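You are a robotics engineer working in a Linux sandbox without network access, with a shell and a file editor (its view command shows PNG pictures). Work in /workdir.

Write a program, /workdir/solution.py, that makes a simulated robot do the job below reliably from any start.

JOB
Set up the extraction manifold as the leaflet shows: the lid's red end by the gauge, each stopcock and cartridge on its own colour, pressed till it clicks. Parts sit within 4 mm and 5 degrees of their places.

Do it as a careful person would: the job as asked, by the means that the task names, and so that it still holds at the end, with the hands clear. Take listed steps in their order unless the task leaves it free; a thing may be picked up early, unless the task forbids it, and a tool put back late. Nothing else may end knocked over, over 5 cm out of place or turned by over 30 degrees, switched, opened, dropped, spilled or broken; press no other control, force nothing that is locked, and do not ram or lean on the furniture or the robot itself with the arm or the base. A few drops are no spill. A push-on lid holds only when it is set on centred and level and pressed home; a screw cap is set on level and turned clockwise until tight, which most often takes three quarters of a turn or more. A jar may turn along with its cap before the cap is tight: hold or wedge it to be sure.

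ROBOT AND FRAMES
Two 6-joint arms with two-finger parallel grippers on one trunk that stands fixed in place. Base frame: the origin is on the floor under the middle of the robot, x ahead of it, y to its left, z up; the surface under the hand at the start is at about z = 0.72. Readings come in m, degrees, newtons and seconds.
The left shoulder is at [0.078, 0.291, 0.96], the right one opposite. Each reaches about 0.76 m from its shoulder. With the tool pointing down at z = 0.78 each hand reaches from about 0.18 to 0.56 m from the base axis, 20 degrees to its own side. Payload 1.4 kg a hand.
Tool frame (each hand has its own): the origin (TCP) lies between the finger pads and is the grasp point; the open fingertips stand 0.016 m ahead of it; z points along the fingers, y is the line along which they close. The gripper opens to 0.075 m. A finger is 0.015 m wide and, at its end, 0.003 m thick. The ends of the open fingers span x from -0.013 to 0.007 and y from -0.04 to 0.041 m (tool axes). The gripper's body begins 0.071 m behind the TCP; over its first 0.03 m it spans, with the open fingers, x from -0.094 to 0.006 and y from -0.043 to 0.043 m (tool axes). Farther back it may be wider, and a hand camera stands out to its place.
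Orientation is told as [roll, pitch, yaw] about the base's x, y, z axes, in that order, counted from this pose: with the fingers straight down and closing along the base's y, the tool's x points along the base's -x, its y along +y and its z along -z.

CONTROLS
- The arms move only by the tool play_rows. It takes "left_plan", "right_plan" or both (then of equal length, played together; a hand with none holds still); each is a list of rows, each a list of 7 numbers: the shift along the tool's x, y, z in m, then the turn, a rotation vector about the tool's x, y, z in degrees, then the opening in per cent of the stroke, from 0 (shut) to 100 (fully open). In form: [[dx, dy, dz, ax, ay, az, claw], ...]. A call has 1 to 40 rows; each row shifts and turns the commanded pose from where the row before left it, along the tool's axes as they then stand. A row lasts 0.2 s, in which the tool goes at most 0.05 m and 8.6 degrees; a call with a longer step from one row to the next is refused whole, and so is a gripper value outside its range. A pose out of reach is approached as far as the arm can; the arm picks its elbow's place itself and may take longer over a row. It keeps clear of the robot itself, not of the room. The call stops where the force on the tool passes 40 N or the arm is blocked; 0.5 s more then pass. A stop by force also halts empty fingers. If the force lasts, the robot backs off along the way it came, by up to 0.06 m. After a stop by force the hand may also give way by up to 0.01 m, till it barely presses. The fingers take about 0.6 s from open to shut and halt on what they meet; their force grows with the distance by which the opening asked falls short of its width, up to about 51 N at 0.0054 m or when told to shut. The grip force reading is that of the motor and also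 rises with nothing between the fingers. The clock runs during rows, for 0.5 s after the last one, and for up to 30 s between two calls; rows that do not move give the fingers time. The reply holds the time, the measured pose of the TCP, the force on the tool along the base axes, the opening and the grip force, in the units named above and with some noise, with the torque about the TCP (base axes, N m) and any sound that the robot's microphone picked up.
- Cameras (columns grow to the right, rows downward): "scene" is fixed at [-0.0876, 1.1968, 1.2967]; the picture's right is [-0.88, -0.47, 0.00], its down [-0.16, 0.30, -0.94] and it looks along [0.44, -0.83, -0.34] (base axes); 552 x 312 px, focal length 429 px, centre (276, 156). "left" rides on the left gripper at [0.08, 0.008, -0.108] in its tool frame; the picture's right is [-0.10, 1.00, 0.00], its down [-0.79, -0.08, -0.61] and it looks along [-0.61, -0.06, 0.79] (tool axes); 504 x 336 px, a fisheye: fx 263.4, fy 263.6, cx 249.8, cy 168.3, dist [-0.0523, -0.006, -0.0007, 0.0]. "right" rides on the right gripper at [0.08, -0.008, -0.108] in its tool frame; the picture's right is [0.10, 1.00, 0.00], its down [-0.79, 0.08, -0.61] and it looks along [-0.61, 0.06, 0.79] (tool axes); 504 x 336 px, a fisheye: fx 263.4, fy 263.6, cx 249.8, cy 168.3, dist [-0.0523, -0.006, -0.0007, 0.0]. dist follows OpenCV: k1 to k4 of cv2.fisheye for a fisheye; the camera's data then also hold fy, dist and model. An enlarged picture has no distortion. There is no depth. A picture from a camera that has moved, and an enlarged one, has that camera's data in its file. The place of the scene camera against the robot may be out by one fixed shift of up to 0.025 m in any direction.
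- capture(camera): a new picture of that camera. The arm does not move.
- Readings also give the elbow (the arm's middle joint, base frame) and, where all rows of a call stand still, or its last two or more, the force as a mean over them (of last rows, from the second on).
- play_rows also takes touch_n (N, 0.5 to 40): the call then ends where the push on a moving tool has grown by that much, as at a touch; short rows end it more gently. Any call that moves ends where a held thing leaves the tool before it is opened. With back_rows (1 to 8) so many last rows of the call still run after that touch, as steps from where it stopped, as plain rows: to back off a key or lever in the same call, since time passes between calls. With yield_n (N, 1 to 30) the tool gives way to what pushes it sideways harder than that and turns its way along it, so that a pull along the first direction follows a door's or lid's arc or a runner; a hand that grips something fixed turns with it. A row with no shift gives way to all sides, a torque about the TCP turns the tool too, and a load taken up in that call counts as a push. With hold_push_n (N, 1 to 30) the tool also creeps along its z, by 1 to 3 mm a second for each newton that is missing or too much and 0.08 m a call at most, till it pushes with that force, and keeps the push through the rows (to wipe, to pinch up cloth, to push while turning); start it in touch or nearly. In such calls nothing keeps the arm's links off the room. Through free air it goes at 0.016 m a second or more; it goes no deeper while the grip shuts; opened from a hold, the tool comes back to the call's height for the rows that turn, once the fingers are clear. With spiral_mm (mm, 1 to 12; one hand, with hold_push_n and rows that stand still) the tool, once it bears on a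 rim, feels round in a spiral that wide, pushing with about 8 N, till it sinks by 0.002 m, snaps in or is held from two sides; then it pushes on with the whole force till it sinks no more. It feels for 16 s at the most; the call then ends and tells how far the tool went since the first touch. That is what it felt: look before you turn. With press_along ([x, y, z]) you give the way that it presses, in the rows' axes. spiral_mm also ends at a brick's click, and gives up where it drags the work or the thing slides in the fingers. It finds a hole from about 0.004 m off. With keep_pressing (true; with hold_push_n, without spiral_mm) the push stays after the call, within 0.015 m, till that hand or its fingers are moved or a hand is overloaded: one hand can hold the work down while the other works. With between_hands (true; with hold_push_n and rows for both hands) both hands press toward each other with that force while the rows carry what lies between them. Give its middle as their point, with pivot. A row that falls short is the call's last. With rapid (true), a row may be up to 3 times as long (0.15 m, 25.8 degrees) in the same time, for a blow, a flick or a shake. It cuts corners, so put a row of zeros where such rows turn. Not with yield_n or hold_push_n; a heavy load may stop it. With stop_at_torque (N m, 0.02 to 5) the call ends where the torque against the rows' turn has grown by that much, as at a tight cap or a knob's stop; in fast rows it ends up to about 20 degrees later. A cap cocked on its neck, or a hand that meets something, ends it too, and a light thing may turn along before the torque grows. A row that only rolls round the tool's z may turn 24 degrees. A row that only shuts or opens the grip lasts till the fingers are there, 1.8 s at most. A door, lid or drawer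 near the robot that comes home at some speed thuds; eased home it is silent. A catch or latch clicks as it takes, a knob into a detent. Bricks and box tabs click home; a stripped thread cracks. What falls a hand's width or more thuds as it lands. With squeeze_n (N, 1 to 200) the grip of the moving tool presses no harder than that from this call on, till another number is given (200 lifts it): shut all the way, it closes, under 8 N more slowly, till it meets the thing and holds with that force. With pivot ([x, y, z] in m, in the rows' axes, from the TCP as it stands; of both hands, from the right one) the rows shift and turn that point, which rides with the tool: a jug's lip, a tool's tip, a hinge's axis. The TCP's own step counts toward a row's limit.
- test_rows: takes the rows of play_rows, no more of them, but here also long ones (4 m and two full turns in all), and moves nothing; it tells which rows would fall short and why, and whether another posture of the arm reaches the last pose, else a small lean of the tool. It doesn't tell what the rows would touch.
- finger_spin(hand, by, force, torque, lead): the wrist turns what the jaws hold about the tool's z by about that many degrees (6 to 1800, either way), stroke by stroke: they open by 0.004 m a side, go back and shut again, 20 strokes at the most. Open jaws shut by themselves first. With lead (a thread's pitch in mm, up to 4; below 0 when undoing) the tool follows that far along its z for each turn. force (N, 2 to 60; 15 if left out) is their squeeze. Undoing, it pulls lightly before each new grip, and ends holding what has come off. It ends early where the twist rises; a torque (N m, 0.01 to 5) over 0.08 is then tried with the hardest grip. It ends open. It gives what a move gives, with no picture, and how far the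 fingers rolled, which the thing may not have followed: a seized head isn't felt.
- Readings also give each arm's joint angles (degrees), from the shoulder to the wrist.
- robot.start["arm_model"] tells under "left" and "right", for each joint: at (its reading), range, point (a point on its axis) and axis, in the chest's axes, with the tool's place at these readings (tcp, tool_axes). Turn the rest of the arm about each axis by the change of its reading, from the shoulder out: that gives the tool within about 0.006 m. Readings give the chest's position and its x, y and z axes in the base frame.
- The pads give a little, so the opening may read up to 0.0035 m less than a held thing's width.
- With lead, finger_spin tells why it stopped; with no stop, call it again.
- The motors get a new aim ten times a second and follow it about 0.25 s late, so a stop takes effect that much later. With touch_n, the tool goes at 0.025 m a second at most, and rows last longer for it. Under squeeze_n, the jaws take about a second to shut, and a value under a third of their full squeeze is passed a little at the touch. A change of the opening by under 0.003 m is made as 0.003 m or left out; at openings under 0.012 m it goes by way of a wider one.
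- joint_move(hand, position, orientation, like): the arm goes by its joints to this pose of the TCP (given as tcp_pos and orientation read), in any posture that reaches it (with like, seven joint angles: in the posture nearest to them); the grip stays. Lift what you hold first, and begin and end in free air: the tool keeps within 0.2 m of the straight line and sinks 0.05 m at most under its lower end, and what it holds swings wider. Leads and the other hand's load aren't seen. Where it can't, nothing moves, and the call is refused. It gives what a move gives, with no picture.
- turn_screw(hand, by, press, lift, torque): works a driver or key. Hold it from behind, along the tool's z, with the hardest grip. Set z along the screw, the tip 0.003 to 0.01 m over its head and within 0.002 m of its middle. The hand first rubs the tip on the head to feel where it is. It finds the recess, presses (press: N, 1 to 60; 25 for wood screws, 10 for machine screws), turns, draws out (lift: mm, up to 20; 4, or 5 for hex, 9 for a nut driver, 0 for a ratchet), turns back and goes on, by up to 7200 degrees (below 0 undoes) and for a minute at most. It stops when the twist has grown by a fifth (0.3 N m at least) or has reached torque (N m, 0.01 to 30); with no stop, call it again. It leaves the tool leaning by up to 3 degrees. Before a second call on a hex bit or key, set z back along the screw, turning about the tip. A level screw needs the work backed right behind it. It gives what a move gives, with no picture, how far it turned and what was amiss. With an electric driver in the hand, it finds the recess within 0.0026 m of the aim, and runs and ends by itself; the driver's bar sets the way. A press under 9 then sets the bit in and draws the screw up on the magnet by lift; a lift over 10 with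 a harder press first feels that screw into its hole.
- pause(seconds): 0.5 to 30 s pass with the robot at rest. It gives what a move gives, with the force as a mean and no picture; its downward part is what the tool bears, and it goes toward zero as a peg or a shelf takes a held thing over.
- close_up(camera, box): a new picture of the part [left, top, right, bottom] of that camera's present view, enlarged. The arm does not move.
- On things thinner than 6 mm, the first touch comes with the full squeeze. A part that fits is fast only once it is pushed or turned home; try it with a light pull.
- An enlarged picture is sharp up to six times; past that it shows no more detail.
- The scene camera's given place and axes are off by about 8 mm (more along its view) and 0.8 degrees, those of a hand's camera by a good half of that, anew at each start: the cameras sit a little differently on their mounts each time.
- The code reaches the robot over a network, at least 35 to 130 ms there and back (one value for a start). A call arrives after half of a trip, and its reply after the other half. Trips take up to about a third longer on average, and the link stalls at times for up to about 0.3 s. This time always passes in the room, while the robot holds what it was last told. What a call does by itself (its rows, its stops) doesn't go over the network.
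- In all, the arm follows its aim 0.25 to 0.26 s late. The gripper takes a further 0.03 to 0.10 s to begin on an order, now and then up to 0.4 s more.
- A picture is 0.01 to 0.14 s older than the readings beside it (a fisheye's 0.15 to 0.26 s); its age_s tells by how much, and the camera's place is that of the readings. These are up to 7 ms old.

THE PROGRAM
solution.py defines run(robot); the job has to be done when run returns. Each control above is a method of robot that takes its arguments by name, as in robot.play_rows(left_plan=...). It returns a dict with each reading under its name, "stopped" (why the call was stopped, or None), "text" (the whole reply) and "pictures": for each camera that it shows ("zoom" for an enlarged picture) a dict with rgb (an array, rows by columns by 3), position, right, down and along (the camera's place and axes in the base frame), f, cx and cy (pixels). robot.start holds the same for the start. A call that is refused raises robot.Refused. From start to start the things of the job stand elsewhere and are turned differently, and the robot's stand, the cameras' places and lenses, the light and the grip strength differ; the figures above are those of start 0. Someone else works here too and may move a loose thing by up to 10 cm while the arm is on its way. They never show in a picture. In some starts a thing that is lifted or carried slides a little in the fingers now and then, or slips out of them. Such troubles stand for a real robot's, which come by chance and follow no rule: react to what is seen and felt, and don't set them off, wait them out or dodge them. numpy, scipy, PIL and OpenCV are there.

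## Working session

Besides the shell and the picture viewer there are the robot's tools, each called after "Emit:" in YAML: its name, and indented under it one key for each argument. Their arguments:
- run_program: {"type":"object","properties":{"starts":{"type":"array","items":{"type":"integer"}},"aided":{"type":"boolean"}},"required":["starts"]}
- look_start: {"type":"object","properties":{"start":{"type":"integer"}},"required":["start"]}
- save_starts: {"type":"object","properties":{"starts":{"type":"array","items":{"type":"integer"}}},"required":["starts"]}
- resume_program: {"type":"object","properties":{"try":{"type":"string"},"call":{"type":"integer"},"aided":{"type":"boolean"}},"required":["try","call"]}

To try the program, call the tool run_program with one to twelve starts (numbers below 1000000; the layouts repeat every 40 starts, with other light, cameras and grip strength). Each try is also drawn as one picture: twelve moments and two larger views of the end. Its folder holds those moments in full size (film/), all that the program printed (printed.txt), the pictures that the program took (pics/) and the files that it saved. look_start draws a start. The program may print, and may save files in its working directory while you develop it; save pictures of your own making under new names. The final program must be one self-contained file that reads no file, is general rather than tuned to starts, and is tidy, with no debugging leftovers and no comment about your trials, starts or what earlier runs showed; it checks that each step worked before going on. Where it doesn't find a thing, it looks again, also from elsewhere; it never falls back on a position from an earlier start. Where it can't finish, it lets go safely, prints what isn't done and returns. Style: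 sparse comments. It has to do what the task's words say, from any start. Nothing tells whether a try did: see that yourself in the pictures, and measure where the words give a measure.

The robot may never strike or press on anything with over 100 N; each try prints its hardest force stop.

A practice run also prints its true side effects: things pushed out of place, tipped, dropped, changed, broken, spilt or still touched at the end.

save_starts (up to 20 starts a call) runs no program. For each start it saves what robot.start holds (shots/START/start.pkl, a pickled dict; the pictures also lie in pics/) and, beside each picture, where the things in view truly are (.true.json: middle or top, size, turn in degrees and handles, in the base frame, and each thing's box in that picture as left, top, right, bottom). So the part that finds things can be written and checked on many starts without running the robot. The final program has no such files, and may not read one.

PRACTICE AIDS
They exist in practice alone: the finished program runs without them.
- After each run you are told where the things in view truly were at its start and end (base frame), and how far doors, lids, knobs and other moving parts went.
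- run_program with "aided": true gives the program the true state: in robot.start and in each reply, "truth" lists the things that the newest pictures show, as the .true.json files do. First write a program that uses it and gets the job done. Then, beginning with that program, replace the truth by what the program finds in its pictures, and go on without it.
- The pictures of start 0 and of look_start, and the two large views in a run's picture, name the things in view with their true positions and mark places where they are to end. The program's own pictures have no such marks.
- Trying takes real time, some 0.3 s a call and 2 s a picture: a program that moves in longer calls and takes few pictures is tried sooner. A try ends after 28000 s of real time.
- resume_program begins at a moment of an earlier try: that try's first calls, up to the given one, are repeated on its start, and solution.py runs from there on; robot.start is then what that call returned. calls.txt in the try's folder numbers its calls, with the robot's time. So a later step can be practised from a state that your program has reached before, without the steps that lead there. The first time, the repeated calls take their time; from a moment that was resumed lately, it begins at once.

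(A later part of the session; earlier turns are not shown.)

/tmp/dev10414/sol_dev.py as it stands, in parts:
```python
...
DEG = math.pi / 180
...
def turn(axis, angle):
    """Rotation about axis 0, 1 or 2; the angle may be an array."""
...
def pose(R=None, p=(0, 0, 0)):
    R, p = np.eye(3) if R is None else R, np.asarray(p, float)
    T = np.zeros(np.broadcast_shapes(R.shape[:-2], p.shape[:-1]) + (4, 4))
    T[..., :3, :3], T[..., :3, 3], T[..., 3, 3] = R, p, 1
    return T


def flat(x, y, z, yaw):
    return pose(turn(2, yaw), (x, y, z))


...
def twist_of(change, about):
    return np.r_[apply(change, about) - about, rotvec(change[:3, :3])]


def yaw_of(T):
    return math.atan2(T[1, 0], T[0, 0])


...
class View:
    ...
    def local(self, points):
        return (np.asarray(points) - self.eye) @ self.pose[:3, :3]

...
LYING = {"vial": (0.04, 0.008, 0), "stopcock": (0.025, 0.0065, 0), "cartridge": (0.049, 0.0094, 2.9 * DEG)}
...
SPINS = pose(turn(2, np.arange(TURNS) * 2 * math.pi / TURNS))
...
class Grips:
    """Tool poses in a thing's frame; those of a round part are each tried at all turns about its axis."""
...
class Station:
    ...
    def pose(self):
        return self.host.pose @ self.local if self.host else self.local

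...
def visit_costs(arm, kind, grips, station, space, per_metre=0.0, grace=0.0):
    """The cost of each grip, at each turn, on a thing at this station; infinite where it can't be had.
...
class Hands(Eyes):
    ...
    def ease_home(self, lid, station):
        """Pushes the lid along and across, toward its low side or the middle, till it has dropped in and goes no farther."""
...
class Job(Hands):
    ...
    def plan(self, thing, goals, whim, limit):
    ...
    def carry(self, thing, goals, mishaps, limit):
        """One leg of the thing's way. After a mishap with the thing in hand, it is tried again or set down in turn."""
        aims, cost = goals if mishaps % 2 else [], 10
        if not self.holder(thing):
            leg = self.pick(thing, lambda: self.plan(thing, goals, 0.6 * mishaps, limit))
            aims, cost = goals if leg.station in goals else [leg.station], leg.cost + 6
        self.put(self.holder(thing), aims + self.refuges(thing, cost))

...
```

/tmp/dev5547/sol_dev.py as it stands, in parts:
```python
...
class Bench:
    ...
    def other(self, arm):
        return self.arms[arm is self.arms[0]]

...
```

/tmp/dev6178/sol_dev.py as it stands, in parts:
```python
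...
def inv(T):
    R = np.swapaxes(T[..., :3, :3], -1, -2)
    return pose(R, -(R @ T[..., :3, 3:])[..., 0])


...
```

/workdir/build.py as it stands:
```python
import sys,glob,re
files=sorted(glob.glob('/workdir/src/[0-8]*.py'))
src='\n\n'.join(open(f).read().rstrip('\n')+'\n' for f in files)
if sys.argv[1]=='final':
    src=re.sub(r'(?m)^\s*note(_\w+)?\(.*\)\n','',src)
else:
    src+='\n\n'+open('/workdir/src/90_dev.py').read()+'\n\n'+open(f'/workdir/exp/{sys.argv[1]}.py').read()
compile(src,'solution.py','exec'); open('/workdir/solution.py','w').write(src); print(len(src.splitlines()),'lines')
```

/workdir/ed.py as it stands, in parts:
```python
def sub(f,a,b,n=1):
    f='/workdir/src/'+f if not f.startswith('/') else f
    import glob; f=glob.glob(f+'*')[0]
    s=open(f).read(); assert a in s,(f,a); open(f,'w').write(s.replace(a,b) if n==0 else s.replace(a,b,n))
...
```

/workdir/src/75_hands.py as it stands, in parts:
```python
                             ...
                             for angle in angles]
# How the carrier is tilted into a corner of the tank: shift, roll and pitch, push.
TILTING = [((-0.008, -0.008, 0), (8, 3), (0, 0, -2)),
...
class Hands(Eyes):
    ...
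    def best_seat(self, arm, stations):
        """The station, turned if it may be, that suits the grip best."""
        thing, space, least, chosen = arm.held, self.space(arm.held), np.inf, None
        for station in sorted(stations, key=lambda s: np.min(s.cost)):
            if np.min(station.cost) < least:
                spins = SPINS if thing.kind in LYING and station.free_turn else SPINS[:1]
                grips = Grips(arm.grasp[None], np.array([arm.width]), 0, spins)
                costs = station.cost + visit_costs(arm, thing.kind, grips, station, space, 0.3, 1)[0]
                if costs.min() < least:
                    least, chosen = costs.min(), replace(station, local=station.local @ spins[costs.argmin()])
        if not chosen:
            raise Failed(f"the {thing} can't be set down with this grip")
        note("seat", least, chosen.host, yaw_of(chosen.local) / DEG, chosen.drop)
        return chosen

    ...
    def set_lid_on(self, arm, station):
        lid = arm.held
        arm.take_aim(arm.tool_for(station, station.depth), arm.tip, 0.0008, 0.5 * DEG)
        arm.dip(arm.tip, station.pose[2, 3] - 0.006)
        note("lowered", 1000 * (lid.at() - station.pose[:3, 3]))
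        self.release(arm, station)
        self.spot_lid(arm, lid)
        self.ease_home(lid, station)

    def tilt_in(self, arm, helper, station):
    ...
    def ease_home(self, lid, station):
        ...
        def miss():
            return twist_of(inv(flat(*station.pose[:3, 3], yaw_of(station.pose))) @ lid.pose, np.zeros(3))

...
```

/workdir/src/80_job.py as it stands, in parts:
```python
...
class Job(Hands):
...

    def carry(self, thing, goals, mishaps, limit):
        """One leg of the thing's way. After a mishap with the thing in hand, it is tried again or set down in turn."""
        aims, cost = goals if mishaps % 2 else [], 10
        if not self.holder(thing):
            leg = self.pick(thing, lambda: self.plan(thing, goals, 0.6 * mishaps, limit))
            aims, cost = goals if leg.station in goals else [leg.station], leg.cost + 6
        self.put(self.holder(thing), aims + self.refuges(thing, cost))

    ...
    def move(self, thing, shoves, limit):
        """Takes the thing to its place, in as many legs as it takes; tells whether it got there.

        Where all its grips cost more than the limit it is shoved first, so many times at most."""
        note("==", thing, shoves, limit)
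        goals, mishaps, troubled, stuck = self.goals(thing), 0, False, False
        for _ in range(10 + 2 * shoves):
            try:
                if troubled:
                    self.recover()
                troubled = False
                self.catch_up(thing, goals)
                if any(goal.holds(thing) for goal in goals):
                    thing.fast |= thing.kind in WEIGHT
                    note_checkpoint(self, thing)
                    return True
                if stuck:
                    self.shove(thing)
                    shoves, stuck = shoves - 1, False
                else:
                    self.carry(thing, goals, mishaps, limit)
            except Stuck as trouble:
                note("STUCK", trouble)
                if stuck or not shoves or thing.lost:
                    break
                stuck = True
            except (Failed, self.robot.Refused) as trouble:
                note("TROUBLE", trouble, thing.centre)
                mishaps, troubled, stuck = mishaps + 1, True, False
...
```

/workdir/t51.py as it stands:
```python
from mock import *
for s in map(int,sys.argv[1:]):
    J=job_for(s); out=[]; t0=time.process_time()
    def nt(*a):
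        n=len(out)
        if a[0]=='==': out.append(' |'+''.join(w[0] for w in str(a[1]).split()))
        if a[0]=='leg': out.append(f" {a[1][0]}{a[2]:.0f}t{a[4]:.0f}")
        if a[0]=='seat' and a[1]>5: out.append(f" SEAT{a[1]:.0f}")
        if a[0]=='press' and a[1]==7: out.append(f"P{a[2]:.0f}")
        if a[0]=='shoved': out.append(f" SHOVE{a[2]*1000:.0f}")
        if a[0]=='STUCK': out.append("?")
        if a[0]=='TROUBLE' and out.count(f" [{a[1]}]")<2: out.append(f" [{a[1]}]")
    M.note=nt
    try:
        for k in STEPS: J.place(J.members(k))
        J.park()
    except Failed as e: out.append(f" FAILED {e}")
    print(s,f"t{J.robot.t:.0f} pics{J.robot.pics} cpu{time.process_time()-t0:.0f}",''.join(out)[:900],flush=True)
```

```bash
cd /workdir && cat ed.py && PYTHONPATH=/workdir python3 - <<'E'
from ed import *
sub('75','''                spins = SPINS if thing.kind in LYING and station.free_turn else SPINS[:1]
                grips = Grips(arm.grasp[None], np.array([arm.width]), 0, spins)
                costs = station.cost + visit_costs(arm, thing.kind, grips, station, space, 0.3, 1)[0]
''','''                spins = SPINS if thing.kind in LYING and station.free_turn else SPINS[:1]
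                spins = ROLLS if thing.kind == "lid" and station.depth else spins
                grips = Grips(arm.grasp[None], np.array([arm.width]), 0, spins)
                costs = station.cost + visit_costs(arm, thing.kind, grips, station, space, 0.3, 1)[0] + 16 * abs(spins[:, 2, 1])
''')
sub('75','''# How the carrier is tilted''','''# The lid may be set on with one long side lower than the other.
ROLLS = pose(turn(0, np.array([0, -4, 4, -8, 8]) * DEG))
# How the carrier is tilted''')
sub('75','''        self.ease_home(lid, station)
''','''        self.ease_home(lid, replace(station, local=flat(*station.local[:3, 3], 0)))
''')
sub('75','''            return twist_of(inv(flat(*station.pose[:3, 3], yaw_of(station.pose))) @ lid.pose, np.zeros(3))''','''            return twist_of(inv(station.pose) @ lid.pose, np.zeros(3))''')
sub('80','''    def carry(self, thing, goals, mishaps, limit):''','''    def carry(self, thing, goals, mishaps, whim, limit):''')
sub('80','''self.plan(thing, goals, 0.6 * mishaps, limit))''','''self.plan(thing, goals, whim, limit))''')
sub('80','''        for _ in range(10 + 2 * shoves):''','''        for count in range(10 + 2 * shoves):''')
sub('80','''self.carry(thing, goals, mishaps, limit)''','''self.carry(thing, goals, mishaps, 0.6 * max(mishaps, count - 3), limit)''')
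E
cat src/50_find.py src/40_fit.py
```

```text
def sub(f,a,b,n=1):
    f='/workdir/src/'+f if not f.startswith('/') else f
    import glob; f=glob.glob(f+'*')[0]
    s=open(f).read(); assert a in s,(f,a); open(f,'w').write(s.replace(a,b) if n==0 else s.replace(a,b,n))
def between(f,a,b,new):
    import glob; f=glob.glob(('/workdir/src/'+f if not f.startswith('/') else f)+'*')[0]
    s=open(f).read(); i=s.index(a); j=s.index(b,i+len(a)) if b else len(s); open(f,'w').write(s[:i]+new+s[j:])
# ---------------------------------------------------------------- finding things

BENCH = ((0.2, -0.66), (0.82, 0.76))
CELL = 0.003
LIGHT, SHADE, PIT, HULL, BRIGHT = range(20, 25)


def spots(cue, z, size, xs, ys=(0,), weight=1.0):
    return [((cue, z, size), x, y, weight / len(xs) / len(ys)) for x in xs for y in ys]


# What gives each big thing away from above: its body (cue, height, weight), and its spots.
SIGNS = {
    "lid": (LIGHT, 15, 1, [s for colour, x in enumerate(row(35)) for s in spots(colour, 32, 15, [x], weight=0.3)]),
    "carrier": (LIGHT, 4, 1, spots(PIT, 67, 14, row(35), weight=2)),
    "vial rack": (SHADE, 30, 1, spots(PIT, 92, 14, row(40), weight=2)),
    "tank": (HULL, 0, 1, spots(PIT, 4, 13, (-104, 104), (-35, 35), 2)),
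    "stopcock rack": (SHADE, 18, 1.5, spots(PIT, 18, 7, row(40), weight=4)),
    "cartridge rack": (SHADE, 25, 1, spots(PIT, 30, 13, row(40), weight=2) + spots(BRIGHT, 56, 8, row(40), weight=0.8)),
}


def slid(image, x, y):
    """The map as it is that far off, in millimetres."""
    move = np.array([[1, 0, -x / CELL / 1000], [0, 1, -y / CELL / 1000]])
    return cv2.warpAffine(image, move, image.shape[::-1], flags=cv2.INTER_NEAREST, borderMode=cv2.BORDER_REPLICATE)


class Overhead:
    """Maps of level planes, as the views show them on average."""

    def __init__(self, views, region, floor=TABLE):
        self.views, self.floor, self.planes, self.maps = views, floor, {}, {}
        self.xy = np.stack(np.meshgrid(*(a + CELL * np.arange((b - a) // (4 * CELL) * 4) for a, b in zip(*region))), -1)

    def plane(self, height):
        if height not in self.planes:
            coarse = cv2.resize(self.xy, None, fx=0.25, fy=0.25)
            P = np.dstack([coarse, np.full(coarse.shape[:2], self.floor + height / 1000)])
            self.planes = dict([*self.planes.items()][-2:] + [(height, [])])
            for v in self.views:
                away = norm(P - v.eye)
                weight = np.clip(1.3 - away / 0.6, 0, 1) ** 2 * (v.eye[2] - P[..., 2] > 0.35 * away)
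                fine = cv2.resize(np.dstack([v.project(P), weight]).astype(np.float32), None, fx=4, fy=4)
                where = v.sees(fine[..., :2]) & (fine[..., 2] > 0)
                if where.any():
                    self.planes[height].append((where, fine[where, 2], hsv_of(sample(v.balanced, fine[where, :2]))))
        return self.planes[height]

    def map(self, cue, height, size=3):
        key = cue, height, size
        if key not in self.maps:
            self.maps[key] = self._map(*key)
        return self.maps[key]

    def _map(self, cue, height, size):
        if cue == PIT:
            light = self.map(LIGHT, height)
            rim = np.min([slid(light, *size * heading(a)[:2]) for a in np.arange(0, 360, 30) * DEG], 0)
            return cv2.dilate(np.clip(rim - self.map(LIGHT, height, size // 2), 0, 0.4), np.ones((2 + size // 10,) * 2))
        if size > 3:
            return cv2.GaussianBlur(self.map(cue, height), (0, 0), size / 3000 / CELL)
        if cue == HULL:
            return self.map(GLASS, 4) * self.map(GLASS, 110)
        if cue == BRIGHT:
            return np.max([self.map(colour, height) for colour in range(6)], 0)
        if cue == SHADE:
            return np.clip(-self.map(LIGHT, height), 0, 0.4)
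        total, weights = np.zeros((2,) + self.xy.shape[:2], np.float32)
        for where, weight, hsv in self.plane(height):
            total[where] += weight * (np.minimum(hsv[:, 2] * (1 - hsv[:, 1] / 2), 1.5) - 1 if cue == LIGHT else likeness(cue, hsv))
            weights[where] += weight
        return total / (weights + 0.03)

    def peaks(self, score, least):
        tops = (score == cv2.dilate(score, np.ones((7, 7)))) & (score > least)
        return [(s, *xy) for s, xy in zip(score[tops], self.xy[tops])]

    def search(self, kind, count, others):
        """The likeliest places and turns of a big thing, clear of the others."""
        free, found = (self.xy[..., 0] > 0.255).astype(np.float32), []
        cue, height, weight, marks = SIGNS[kind]
        length, width = 1000 * EXTENT[kind][:2]
        body, along = self.map(cue, height, 10), row(length / 6)
        for other in others:
            local = abs((self.xy - other.pose[:2, 3]) @ other.pose[:2, :2])
            free[(local < np.array(EXTENT[other.kind][:2]) / 2 + 0.008).all(-1)] = 0
        for yaw in np.arange(0, 360 if kind == "lid" else 180, 2) * DEG:
            R = turn(2, yaw)[:2, :2]

            def mean(image, xs, ys):
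                return sum(slid(image, *R @ (x, y)) for x in xs for y in ys) / len(xs) / len(ys)

            sides = np.maximum(*(mean(body, along, [s * (width / 2 + 12)]) for s in (1, -1)))
            ends = mean(body, (-length / 2 - 12, length / 2 + 12), [0])
            score = weight * (mean(body, along, (12 - width / 2, width / 2 - 12)) - 0.7 * sides - 0.3 * ends)
            score += sum(share * mean(self.map(*key), [x], [y]) for key, x, y, share in marks)
            score *= mean(free, (-80, 0, 80), [0]) > 0.99
            found += [(*peak, yaw) for peak in self.peaks(score, max(0.6 * score.max(), 0.05))]
        kept = []
        for _, x, y, yaw in sorted(found, reverse=True):
            if len(kept) < count and all(math.hypot(x - a, y - b) > 0.02 or abs(wrap(2 * (yaw - c))) > 0.5 for a, b, c in kept):
                kept.append((x, y, yaw))
        return [flat(x, y, self.floor, yaw) for x, y, yaw in kept]


def best_views(thing, views, count):
    """The views that show the thing largest and from above."""
    def worth(v):
        points = apply(thing.pose, np.array(list(product((-0.5, 0, 0.5), [0], (0, 1)))) * EXTENT[thing.kind])
        away = v.eye - thing.centre
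        return v.sees(v.project(points)).mean() ** 2 * min(v.lens.f[0], 600) / norm(away) * max(unit(away)[2], 0) ** 0.5
    return [v for w, v in sorted(((worth(v), v) for v in views), key=lambda pair: pair[0])[-count:] if w > 50]


def best_fit(guesses, views, others, prior, reach, count=4):
    seen = [(guess, best_views(guess, views, count)) for guess in guesses]
    return best([fit([guess], prior(guess), shown_in, others, reach) for guess, shown_in in seen if shown_in])


def on_bench(thing):
    return spread_matrix((0.02, 0.02, 0.003), (0.002, 0.002, 0.2))


def upright(thing):
    return spread_matrix((0.003, 0.003, 0.001), (0.03, 0.03, 1))


def lying(thing):
    return spread_matrix((0.001, 0.01, 0.01), (0.3, 0.01, 0.6), frame_along(thing.axis, EZ))


def find_big(kind, overhead, others):
    guesses = [Thing(kind, place) for place in overhead.search(kind, 5 if "rack" in kind else 3, others)]
    found = best_fit(guesses, overhead.views, others, on_bench, 0.008, 6)
    if found and kind == "tank":
        def gauge_light(tank):
            gauge = apply(tank.pose, GAUGE / 1000)
            return np.mean([sample(v.balanced, v.project(gauge)).mean() for v in overhead.views if v.sees(v.project(gauge))] + [1])
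        tank = min(found.thing, replace(found.thing, pose=found.thing.pose @ flat(0, 0, 0, math.pi)), key=gauge_light)
        found = best_fit([tank], overhead.views, others, on_bench, 0.004, 8)
    return found


def laid(kind, colour, x, y, yaw, roll, floor):
    """A part on its side, with the middle of its colour at x and y."""
    middle, height, slope = LYING[kind]
    R = turn(2, yaw) @ turn(1, math.pi / 2 - slope) @ turn(2, roll + math.pi)
    return Thing(kind, pose(R, (x, y, floor + height) - R[:, 2] * middle), colour)


def find_lying(kinds, colour, overhead, others):
    """Fits of parts to the patches of this colour that no known thing accounts for."""
    patches = overhead.map(AMBER if colour == UNKNOWN else colour, 9)
    found = []
    for _, x, y in sorted(overhead.peaks(cv2.GaussianBlur(patches, (0, 0), 2), 0.3), reverse=True)[:4]:
        near = (norm(overhead.xy - (x, y)) < 0.024) * np.maximum(patches - 0.25, 0)
        points, weights = overhead.xy[near > 0], near[near > 0]
        x, y = np.average(points, 0, weights)
        long = np.linalg.eigh(np.cov(points.T, aweights=weights, ddof=0))[1][:, 1]
        guesses = [laid(kind, colour, x, y, math.atan2(long[1], long[0]) + flip, roll, overhead.floor) for kind in kinds
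                   for flip in (0, math.pi) for roll in ((0.5, 2.6) if kind == "stopcock" else (0,))]
        found.append(best_fit(guesses, overhead.views, others, lying, 0.005, 3))
    return [f for f in found if f]


def find_standing(kind, colour, overhead, rack, others):
    patches = overhead.map(colour, round(1000 * (SEAT[kind] + LYING[kind][0])) + 4, 6)
    shown = {x: patches.flat[norm(overhead.xy - rack.at(x=x)[:2]).argmin()] for x in row(0.04)}
    guesses = [Thing(kind, rack.pose @ flat(x, 0, SEAT[kind], yaw), colour, rack, SUNK[kind]) for x in shown if shown[x] > 0.25
               for yaw in ((0, math.pi) if kind == "stopcock" else (0,))]
    return list(filter(None, [best_fit(guesses, overhead.views, others, upright, 0.003)]))
# ------------------------------------------------------- fitting shapes to pictures

DRAWS = np.random.default_rng(0).normal(size=(600, 6)) * (np.arange(600) > 5)[:, None]
BARREL = np.array([0.0065 * heading(a * DEG) + z * EZ for a in range(0, 360, 10) for z in np.arange(0.011, 0.033, 0.0012)])


@dataclass(eq=False)
class Thing:
    kind: str
    pose: np.ndarray
    colour: int = UNKNOWN
    host: "Thing" = None
    depth: float = 0.0
    lost: bool = False
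    fast: bool = False

    def __str__(self):
        return self.kind if self.colour == UNKNOWN else f"{COLOURS[self.colour]} {self.kind}"

    @property
    def shape(self):
        return SHAPES[self.kind]

    @property
    def solids(self):
        own = self.shape.solids
        return replace(own, pose=self.pose @ own.pose, paint=np.where(own.paint == OWN, self.colour, own.paint))

    @property
    def hull(self):
        return replace(HULLS[self.kind], pose=self.pose @ HULLS[self.kind].pose)

    @property
    def axis(self):
        return self.pose[:3, 2]

    @property
    def upright(self):
        return self.pose[2, 2] > 0.7

    @property
    def root(self):
        return self.host.root if self.host else self

    def at(self, z=0.0, x=0.0, y=0.0):
        return apply(self.pose, [x, y, z])

    @property
    def centre(self):
        return self.at(EXTENT[self.kind][2] / 2)

    @property
    def corners(self):
        return apply(self.pose, np.array(list(product((-0.5, 0.5), (-0.5, 0.5), (0, 1)))) * EXTENT[self.kind])

    def moved(self, change):
        return replace(self, pose=change @ self.pose)


def edge_strength(inner, outer, inside, outside, step):
    """From 0 to 1: how much two colours (hsv) and the step between them look like an edge between these paints."""
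    coloured = (inner >= 0) & (inner < WHITE)
    suits = likeness(np.where(inner == GLASS, UNKNOWN, inner), inside, 0.7 * coloured) * likeness(outer, outside)
    suits *= 1 - 0.9 * ((coloured | (inner == GLASS) | (inner == BRASS)) & (inner != outer)) * likeness(inner, outside)
    suits *= (inside[..., 2] < outside[..., 2]) | ~np.isin(inner, (DARK, AMBER, GLASS)) | np.isin(outer, (DARK, AMBER))
    return (0.03 + suits) * step ** 2 / (step ** 2 + 0.1 ** 2)


class Outline:
    """The edges of a thing that a view should show, and the steps in colour found across them."""

    def __init__(self, thing, view, others, reach=0.0):
        shape, own = thing.shape, thing.solids
        here, onward = shape.edges(apply(inv(thing.pose), view.eye))
        P = own.points(shape.k, here)
        pixels = view.project(P)
        along = view.project(own.points(shape.k, onward)) - pixels
        keep = np.flatnonzero((shape.lot < norm(along) / 5) & view.sees(pixels))
        keep = keep[in_sight(P[keep], view.eye, *view.other_arm)]
        P, pixels, k = P[keep], pixels[keep], shape.k[keep]
        normal = unit(along[keep] @ [[0, 1], [-1, 0]])

        scene = Solids.join([own] + [t.hull if t.kind == "tank" else t.solids for t in others])
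        depth, hit, face = (a.reshape(2, -1) for a in scene.cast(view.eye, view.rays(np.r_[pixels - normal, pixels + normal])))
        flip = (hit[1] == k) & (hit[0] != k)
        normal[flip] *= -1
        depth, hit, face = (np.where(flip, a[::-1], a) for a in (depth, hit, face))
        distance = norm(P - view.eye)
        shown = (hit[0] == k) & ((hit[1] != k) | (face[0] != face[1])) & (depth[1] > distance - 0.003 - 3 * distance / view.lens.f[0])
        paint = np.where((hit < 0) | (hit >= len(own)) & (scene.paint[hit] == GLASS), UNKNOWN, scene.paint[hit])
        alike = paint[0] == paint[1]
        shown &= ~alike | (((face[0] != face[1]) | own.mark[k] | (depth[1] > distance + 0.004)) & (paint[0] != GLASS))

        self.view, self.k, self.points = view, k[shown], P[shown]
        self.pixels, self.normal, self.paint = pixels[shown], normal[shown], paint[:, shown]
        self.scale = view.lens.f[0] / norm(thing.centre - view.eye)
        if reach and len(self):
            self._find_steps(int(np.clip(reach * self.scale, 3, 45)) + 3)

    def __len__(self):
        return len(self.k)

    def _find_steps(self, span):
        ticks = np.arange(-span, span + 1.0)
        line = self.pixels[:, None] + ticks[:, None] * self.normal[:, None]
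        aside = self.normal[:, None] @ [[0, 1], [-1, 0]]
        rgb = sum(sample(self.view.balanced, line + s * aside) for s in (-1, 0, 1)) / 3
        slope = norm(rgb[:, 2:] - rgb[:, :-2])
        before, peak, after = slope[:, :-2], slope[:, 1:-1], slope[:, 2:]
        hsv, seen = hsv_of(rgb), self.view.sees(line)
        tops = (peak > before) & (peak >= after) & seen[:, :-4] & seen[:, 4:]
        self.strength = tops * edge_strength(*self.paint[:, :, None], hsv[:, :-4], hsv[:, 4:], peak)
        self.places = ticks[2:-2] + np.clip((after - before) / (4 * peak - 2 * (after + before) + 1e-9), -0.5, 0.5)

    def misses(self, pixels, blur):
        """For the edge points at these pixels: how far off the likeliest step is, and its weight."""
        miss = self.places - ((pixels - self.pixels) * self.normal).sum(1)[:, None]
        score = self.strength / (1 + (miss / blur) ** 2) ** 2
        chosen = np.arange(len(self)), score.argmax(1)
        return miss[chosen], score[chosen]

    def scores(self, pixels=None):
        return self.misses(self.pixels if pixels is None else pixels, 2 + 0.00015 * self.scale)[1]

    def agreement(self, changes, blur):
        """For each rigid change of the thing, the summed strength of the blurred picture's steps under its edges."""
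        few, width = slice(None, None, len(self) // 70 + 1), max(blur * self.scale, 1.2)
        image = cv2.blur(self.view.balanced, (int(0.75 * width) * 2 + 1,) * 2)
        pixels = self.view.project(self.points[few] @ changes[:, :3, :3].transpose(0, 2, 1) + changes[:, None, :3, 3])
        inside, outside = (sample(image, pixels + side * width * self.normal[few]) for side in (-1, 1))
        strength = edge_strength(*self.paint[:, few], hsv_of(inside), hsv_of(outside), norm(outside - inside) * 0.7)
        return len(self) * (strength * self.view.sees(pixels)).mean(1)


def spread_matrix(shift, spin, frame=np.eye(3)):
    """The information in a guess of a pose that is good to these shifts and turns along the frame's axes."""
    B = np.kron(np.eye(2), frame)
    return B @ np.diag(np.r_[np.ones(3) * shift, np.ones(3) * spin] ** -2.0) @ B.T


def outlines_of(group, view, others, reach=0.0):
    outlines = [Outline(t, view, others + [u for u in group if u is not t], reach) for t in group]
    return [o for o in outlines if len(o)]


def likeliest(group, prior, views, others):
    """The rigid change of these things, among many drawn from the prior, that best lays their edges on those seen."""
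    outlines = [o for view in views for o in outlines_of(group, view, others)]
    spread, leaders = np.linalg.cholesky(inv(prior)), np.zeros((6, 6))
    for count, shrink, blur in (600, 1.2, 0.002), (240, 0.35, 0.0012), (120, 0.12, 0.0007):
        trials = np.tile(leaders, (count // 6, 1)) + shrink * DRAWS[:count]
        changes = motion(trials @ spread.T, group[0].centre)
        score = sum(o.agreement(changes, blur) for o in outlines) / (sum(map(len, outlines)) + 30) - 0.004 * norm(trials) ** 2
        leaders = trials[np.argsort(-score)[:6]]
    return changes[score.argmax()]


@dataclass
class Fit:
    thing: Thing
    change: np.ndarray
    scores: list
    views: list

    @property
    def count(self):
        return sum(map(len, self.scores))

    @property
    def quality(self):
        return sum(s.sum() for s in self.scores) / (self.count + 5)


STEADY, FIXED, LOOSE = (spread_matrix(*spread) for spread in ((0.0003, 0.001), (1e-6, 1e-6), (0.003, 0.012)))


def fit_all(groups, priors, views, others, reach, changes=None):
    """Moves rigid groups of things, and the cameras, till the things' edges lie on those in the views.

    The priors, and the changes to begin from, are those of the groups and then those of the views."""
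    n, centres = len(groups), [group[0].centre for group in groups] + [view.eye for view in views]
    changes = np.array(changes or [np.eye(4)] * len(centres))
    for near in reach, reach / 2.5, reach / 6:
        placed, begun, outlines = [[t.moved(c) for t in group] for group, c in zip(groups, changes)], inv(changes), []
        for k, i in product(range(n), range(n, len(centres))):
            rest = others + [t for group in placed if group is not placed[k] for t in group]
            outlines += [(k, i, o) for o in outlines_of(placed[k], views[i - n].moved(changes[i]), rest, 1.5 * near)]
        for blur in near * np.array([1, 0.8, 0.6, 0.45]):
            H, scores = np.zeros((6 * len(centres),) * 2), [[np.zeros(0) for _ in views] for _ in groups]
            g = -np.concatenate([prior @ twist_of(*at) for prior, *at in zip(priors, changes, centres)])
            pivots, now = [apply(*at) for at in zip(changes, centres)], [v.moved(c) for v, c in zip(views, changes[n:])]
            for k, prior in enumerate(priors):
                H[6 * k:6 * k + 6, 6 * k:6 * k + 6] = prior
            for k, i, o in outlines:
                view, P = now[i - n], apply(changes[k] @ begun[k], o.points)
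                pixels = view.project(P)
                miss, score = o.misses(pixels, max(blur * o.scale, 1.2 + 0.0001 * o.scale))
                scores[k][i - n] = np.r_[scores[k][i - n], o.scores(pixels)]
                move = np.einsum("ni,nij->nj", o.normal, view.lens.slope(view.local(P))) @ view.pose[:3, :3].T
                J = np.hstack([move, cross(P - pivots[k], move), -move, cross(pivots[i] - P, move)])
                weight = score / (0.6 + 0.0001 * o.scale) ** 2 / (1 + len(P) / 60)
                both = np.r_[6 * k:6 * k + 6, 6 * i:6 * i + 6]
                H[np.ix_(both, both)] += J.T @ (J * weight[:, None])
                g[both] += J.T @ (miss * weight)
            changes = np.array([motion(*step) for step in zip(np.linalg.solve(H, g).reshape(-1, 6), pivots)]) @ changes
    return [Fit(group[0].moved(change), change, s, now) for group, change, s in zip(groups, changes, scores)]


def fit(group, prior, views, others, reach, start=np.eye(4)):
    """The last view is taken to be right, unless there are many."""
    plays = [STEADY] * (len(views) - 1) + [STEADY if len(views) > 3 else FIXED]
    return fit_all([group], [prior] + plays, views, others, reach, [start] + [np.eye(4)] * len(views))[0]


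def best(fits):
    return max(fits, key=lambda found: found.quality, default=None)


def locate(group, prior, views, others):
    """The better of two fits: from where the things are thought to be, and from the likeliest place round there."""
    found = fit(group, prior, views, others, 0.003)
    if found.quality < 0.75:
        found = best([found, fit(group, prior, views, others, 0.002, likeliest(group, prior, views, others))])
    return found


def best_roll(stopcock, views, others):
    """The stopcock turned about its axis to where its handle shows, or at least isn't missed."""
    def pale_patches(view):
        """Rays to the barrel, and how much more they look white than coloured."""
        points = apply(stopcock.pose, BARREL)
        rays, pixels = unit(points - view.eye), view.project(points)
        facing = -(rays * unit(apply(stopcock.pose, BARREL * (1, 1, 0)) - stopcock.at())).sum(1)
        seen = (facing > 0.45) & view.sees(pixels) & in_sight(points, view.eye, *view.other_arm)
        hsv = hsv_of(sample(view.balanced, pixels))
        return rays, seen * facing * (2 * likeness(PALE, hsv) - 1)

    def worth(place):
        guess, total = replace(stopcock, pose=place), -abs(spin_between(stopcock.pose, place))
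        handle = guess.solids.paint == PALE
        for view, (rays, pale) in zip(views, patches):
            total += pale[guess.solids[handle].cast(view.eye, rays)[0] < norm(stopcock.centre - view.eye)].sum()
            for o in outlines_of([guess], view, others, 0.0012):
                total += (o.misses(o.pixels, 2 + 0.0006 * o.scale)[1] - 0.35)[handle[o.k]].sum()
        return total

    patches = [pale_patches(view) for view in views]
    places = stopcock.pose @ pose(turn(2, np.arange(-180, 180, 12) * DEG))
    return replace(stopcock, pose=max(places[places[:, 2, 1] < 0.3], key=worth))


def pinpoint(group, prior, views, others):
    """Like locate, with any turn of a stopcock about its axis."""
    found = locate(group, prior, views, others)
    if group[0].kind == "stopcock":
        found = fit([best_roll(found.thing, views, others)], prior, views, others, 0.002)
    return found
```

```bash
cd /workdir && (python3 t51.py 6 > /tmp/a.txt & python3 t51.py 9 > /tmp/b.txt; wait; cat /tmp/a.txt /tmp/b.txt) && python3 build.py w
```

```text
6 t1024 pics171 cpu27  |c l4t-10 |v l0t30 |v l0t30 |v l0t30 |v l0t30 |v l0t15 |v l0t30 |l r7t40 l1t40 |rs l10t90 l2t45 |os l6t70 l1t30 |ys r10t-180 l5t70 l1t30 |gs r4t30 l0t30 |bs r4t15 l0t30 |ps r6t80 l0t30 |rc? |oc r6t-60 |yc l3t-42 |gc r6t70 SEAT6 |bc r7t80 SEAT6 |pc r9t-75 l1t62 |rc r6t-42
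9 t915 pics152 cpu22  |c l4t50 |v r0t30 |v r0t30 |v r0t30 |v r0t30 |v l0t30 |v r1t45 |l? |l? |l? SHOVE65 r5t50 |rs r7t70 l0t30 |os l6t90 l1t30 |ys r5t80 r0t30 |gs r8t90 r1t45 |bs r8t-105 r2t-50 |ps r0t15 |rc r4t-60 |oc r8t-60 |yc r4t62 |gc r2t-50 |bc r1t-30 |pc r5t80
2963 lines
```

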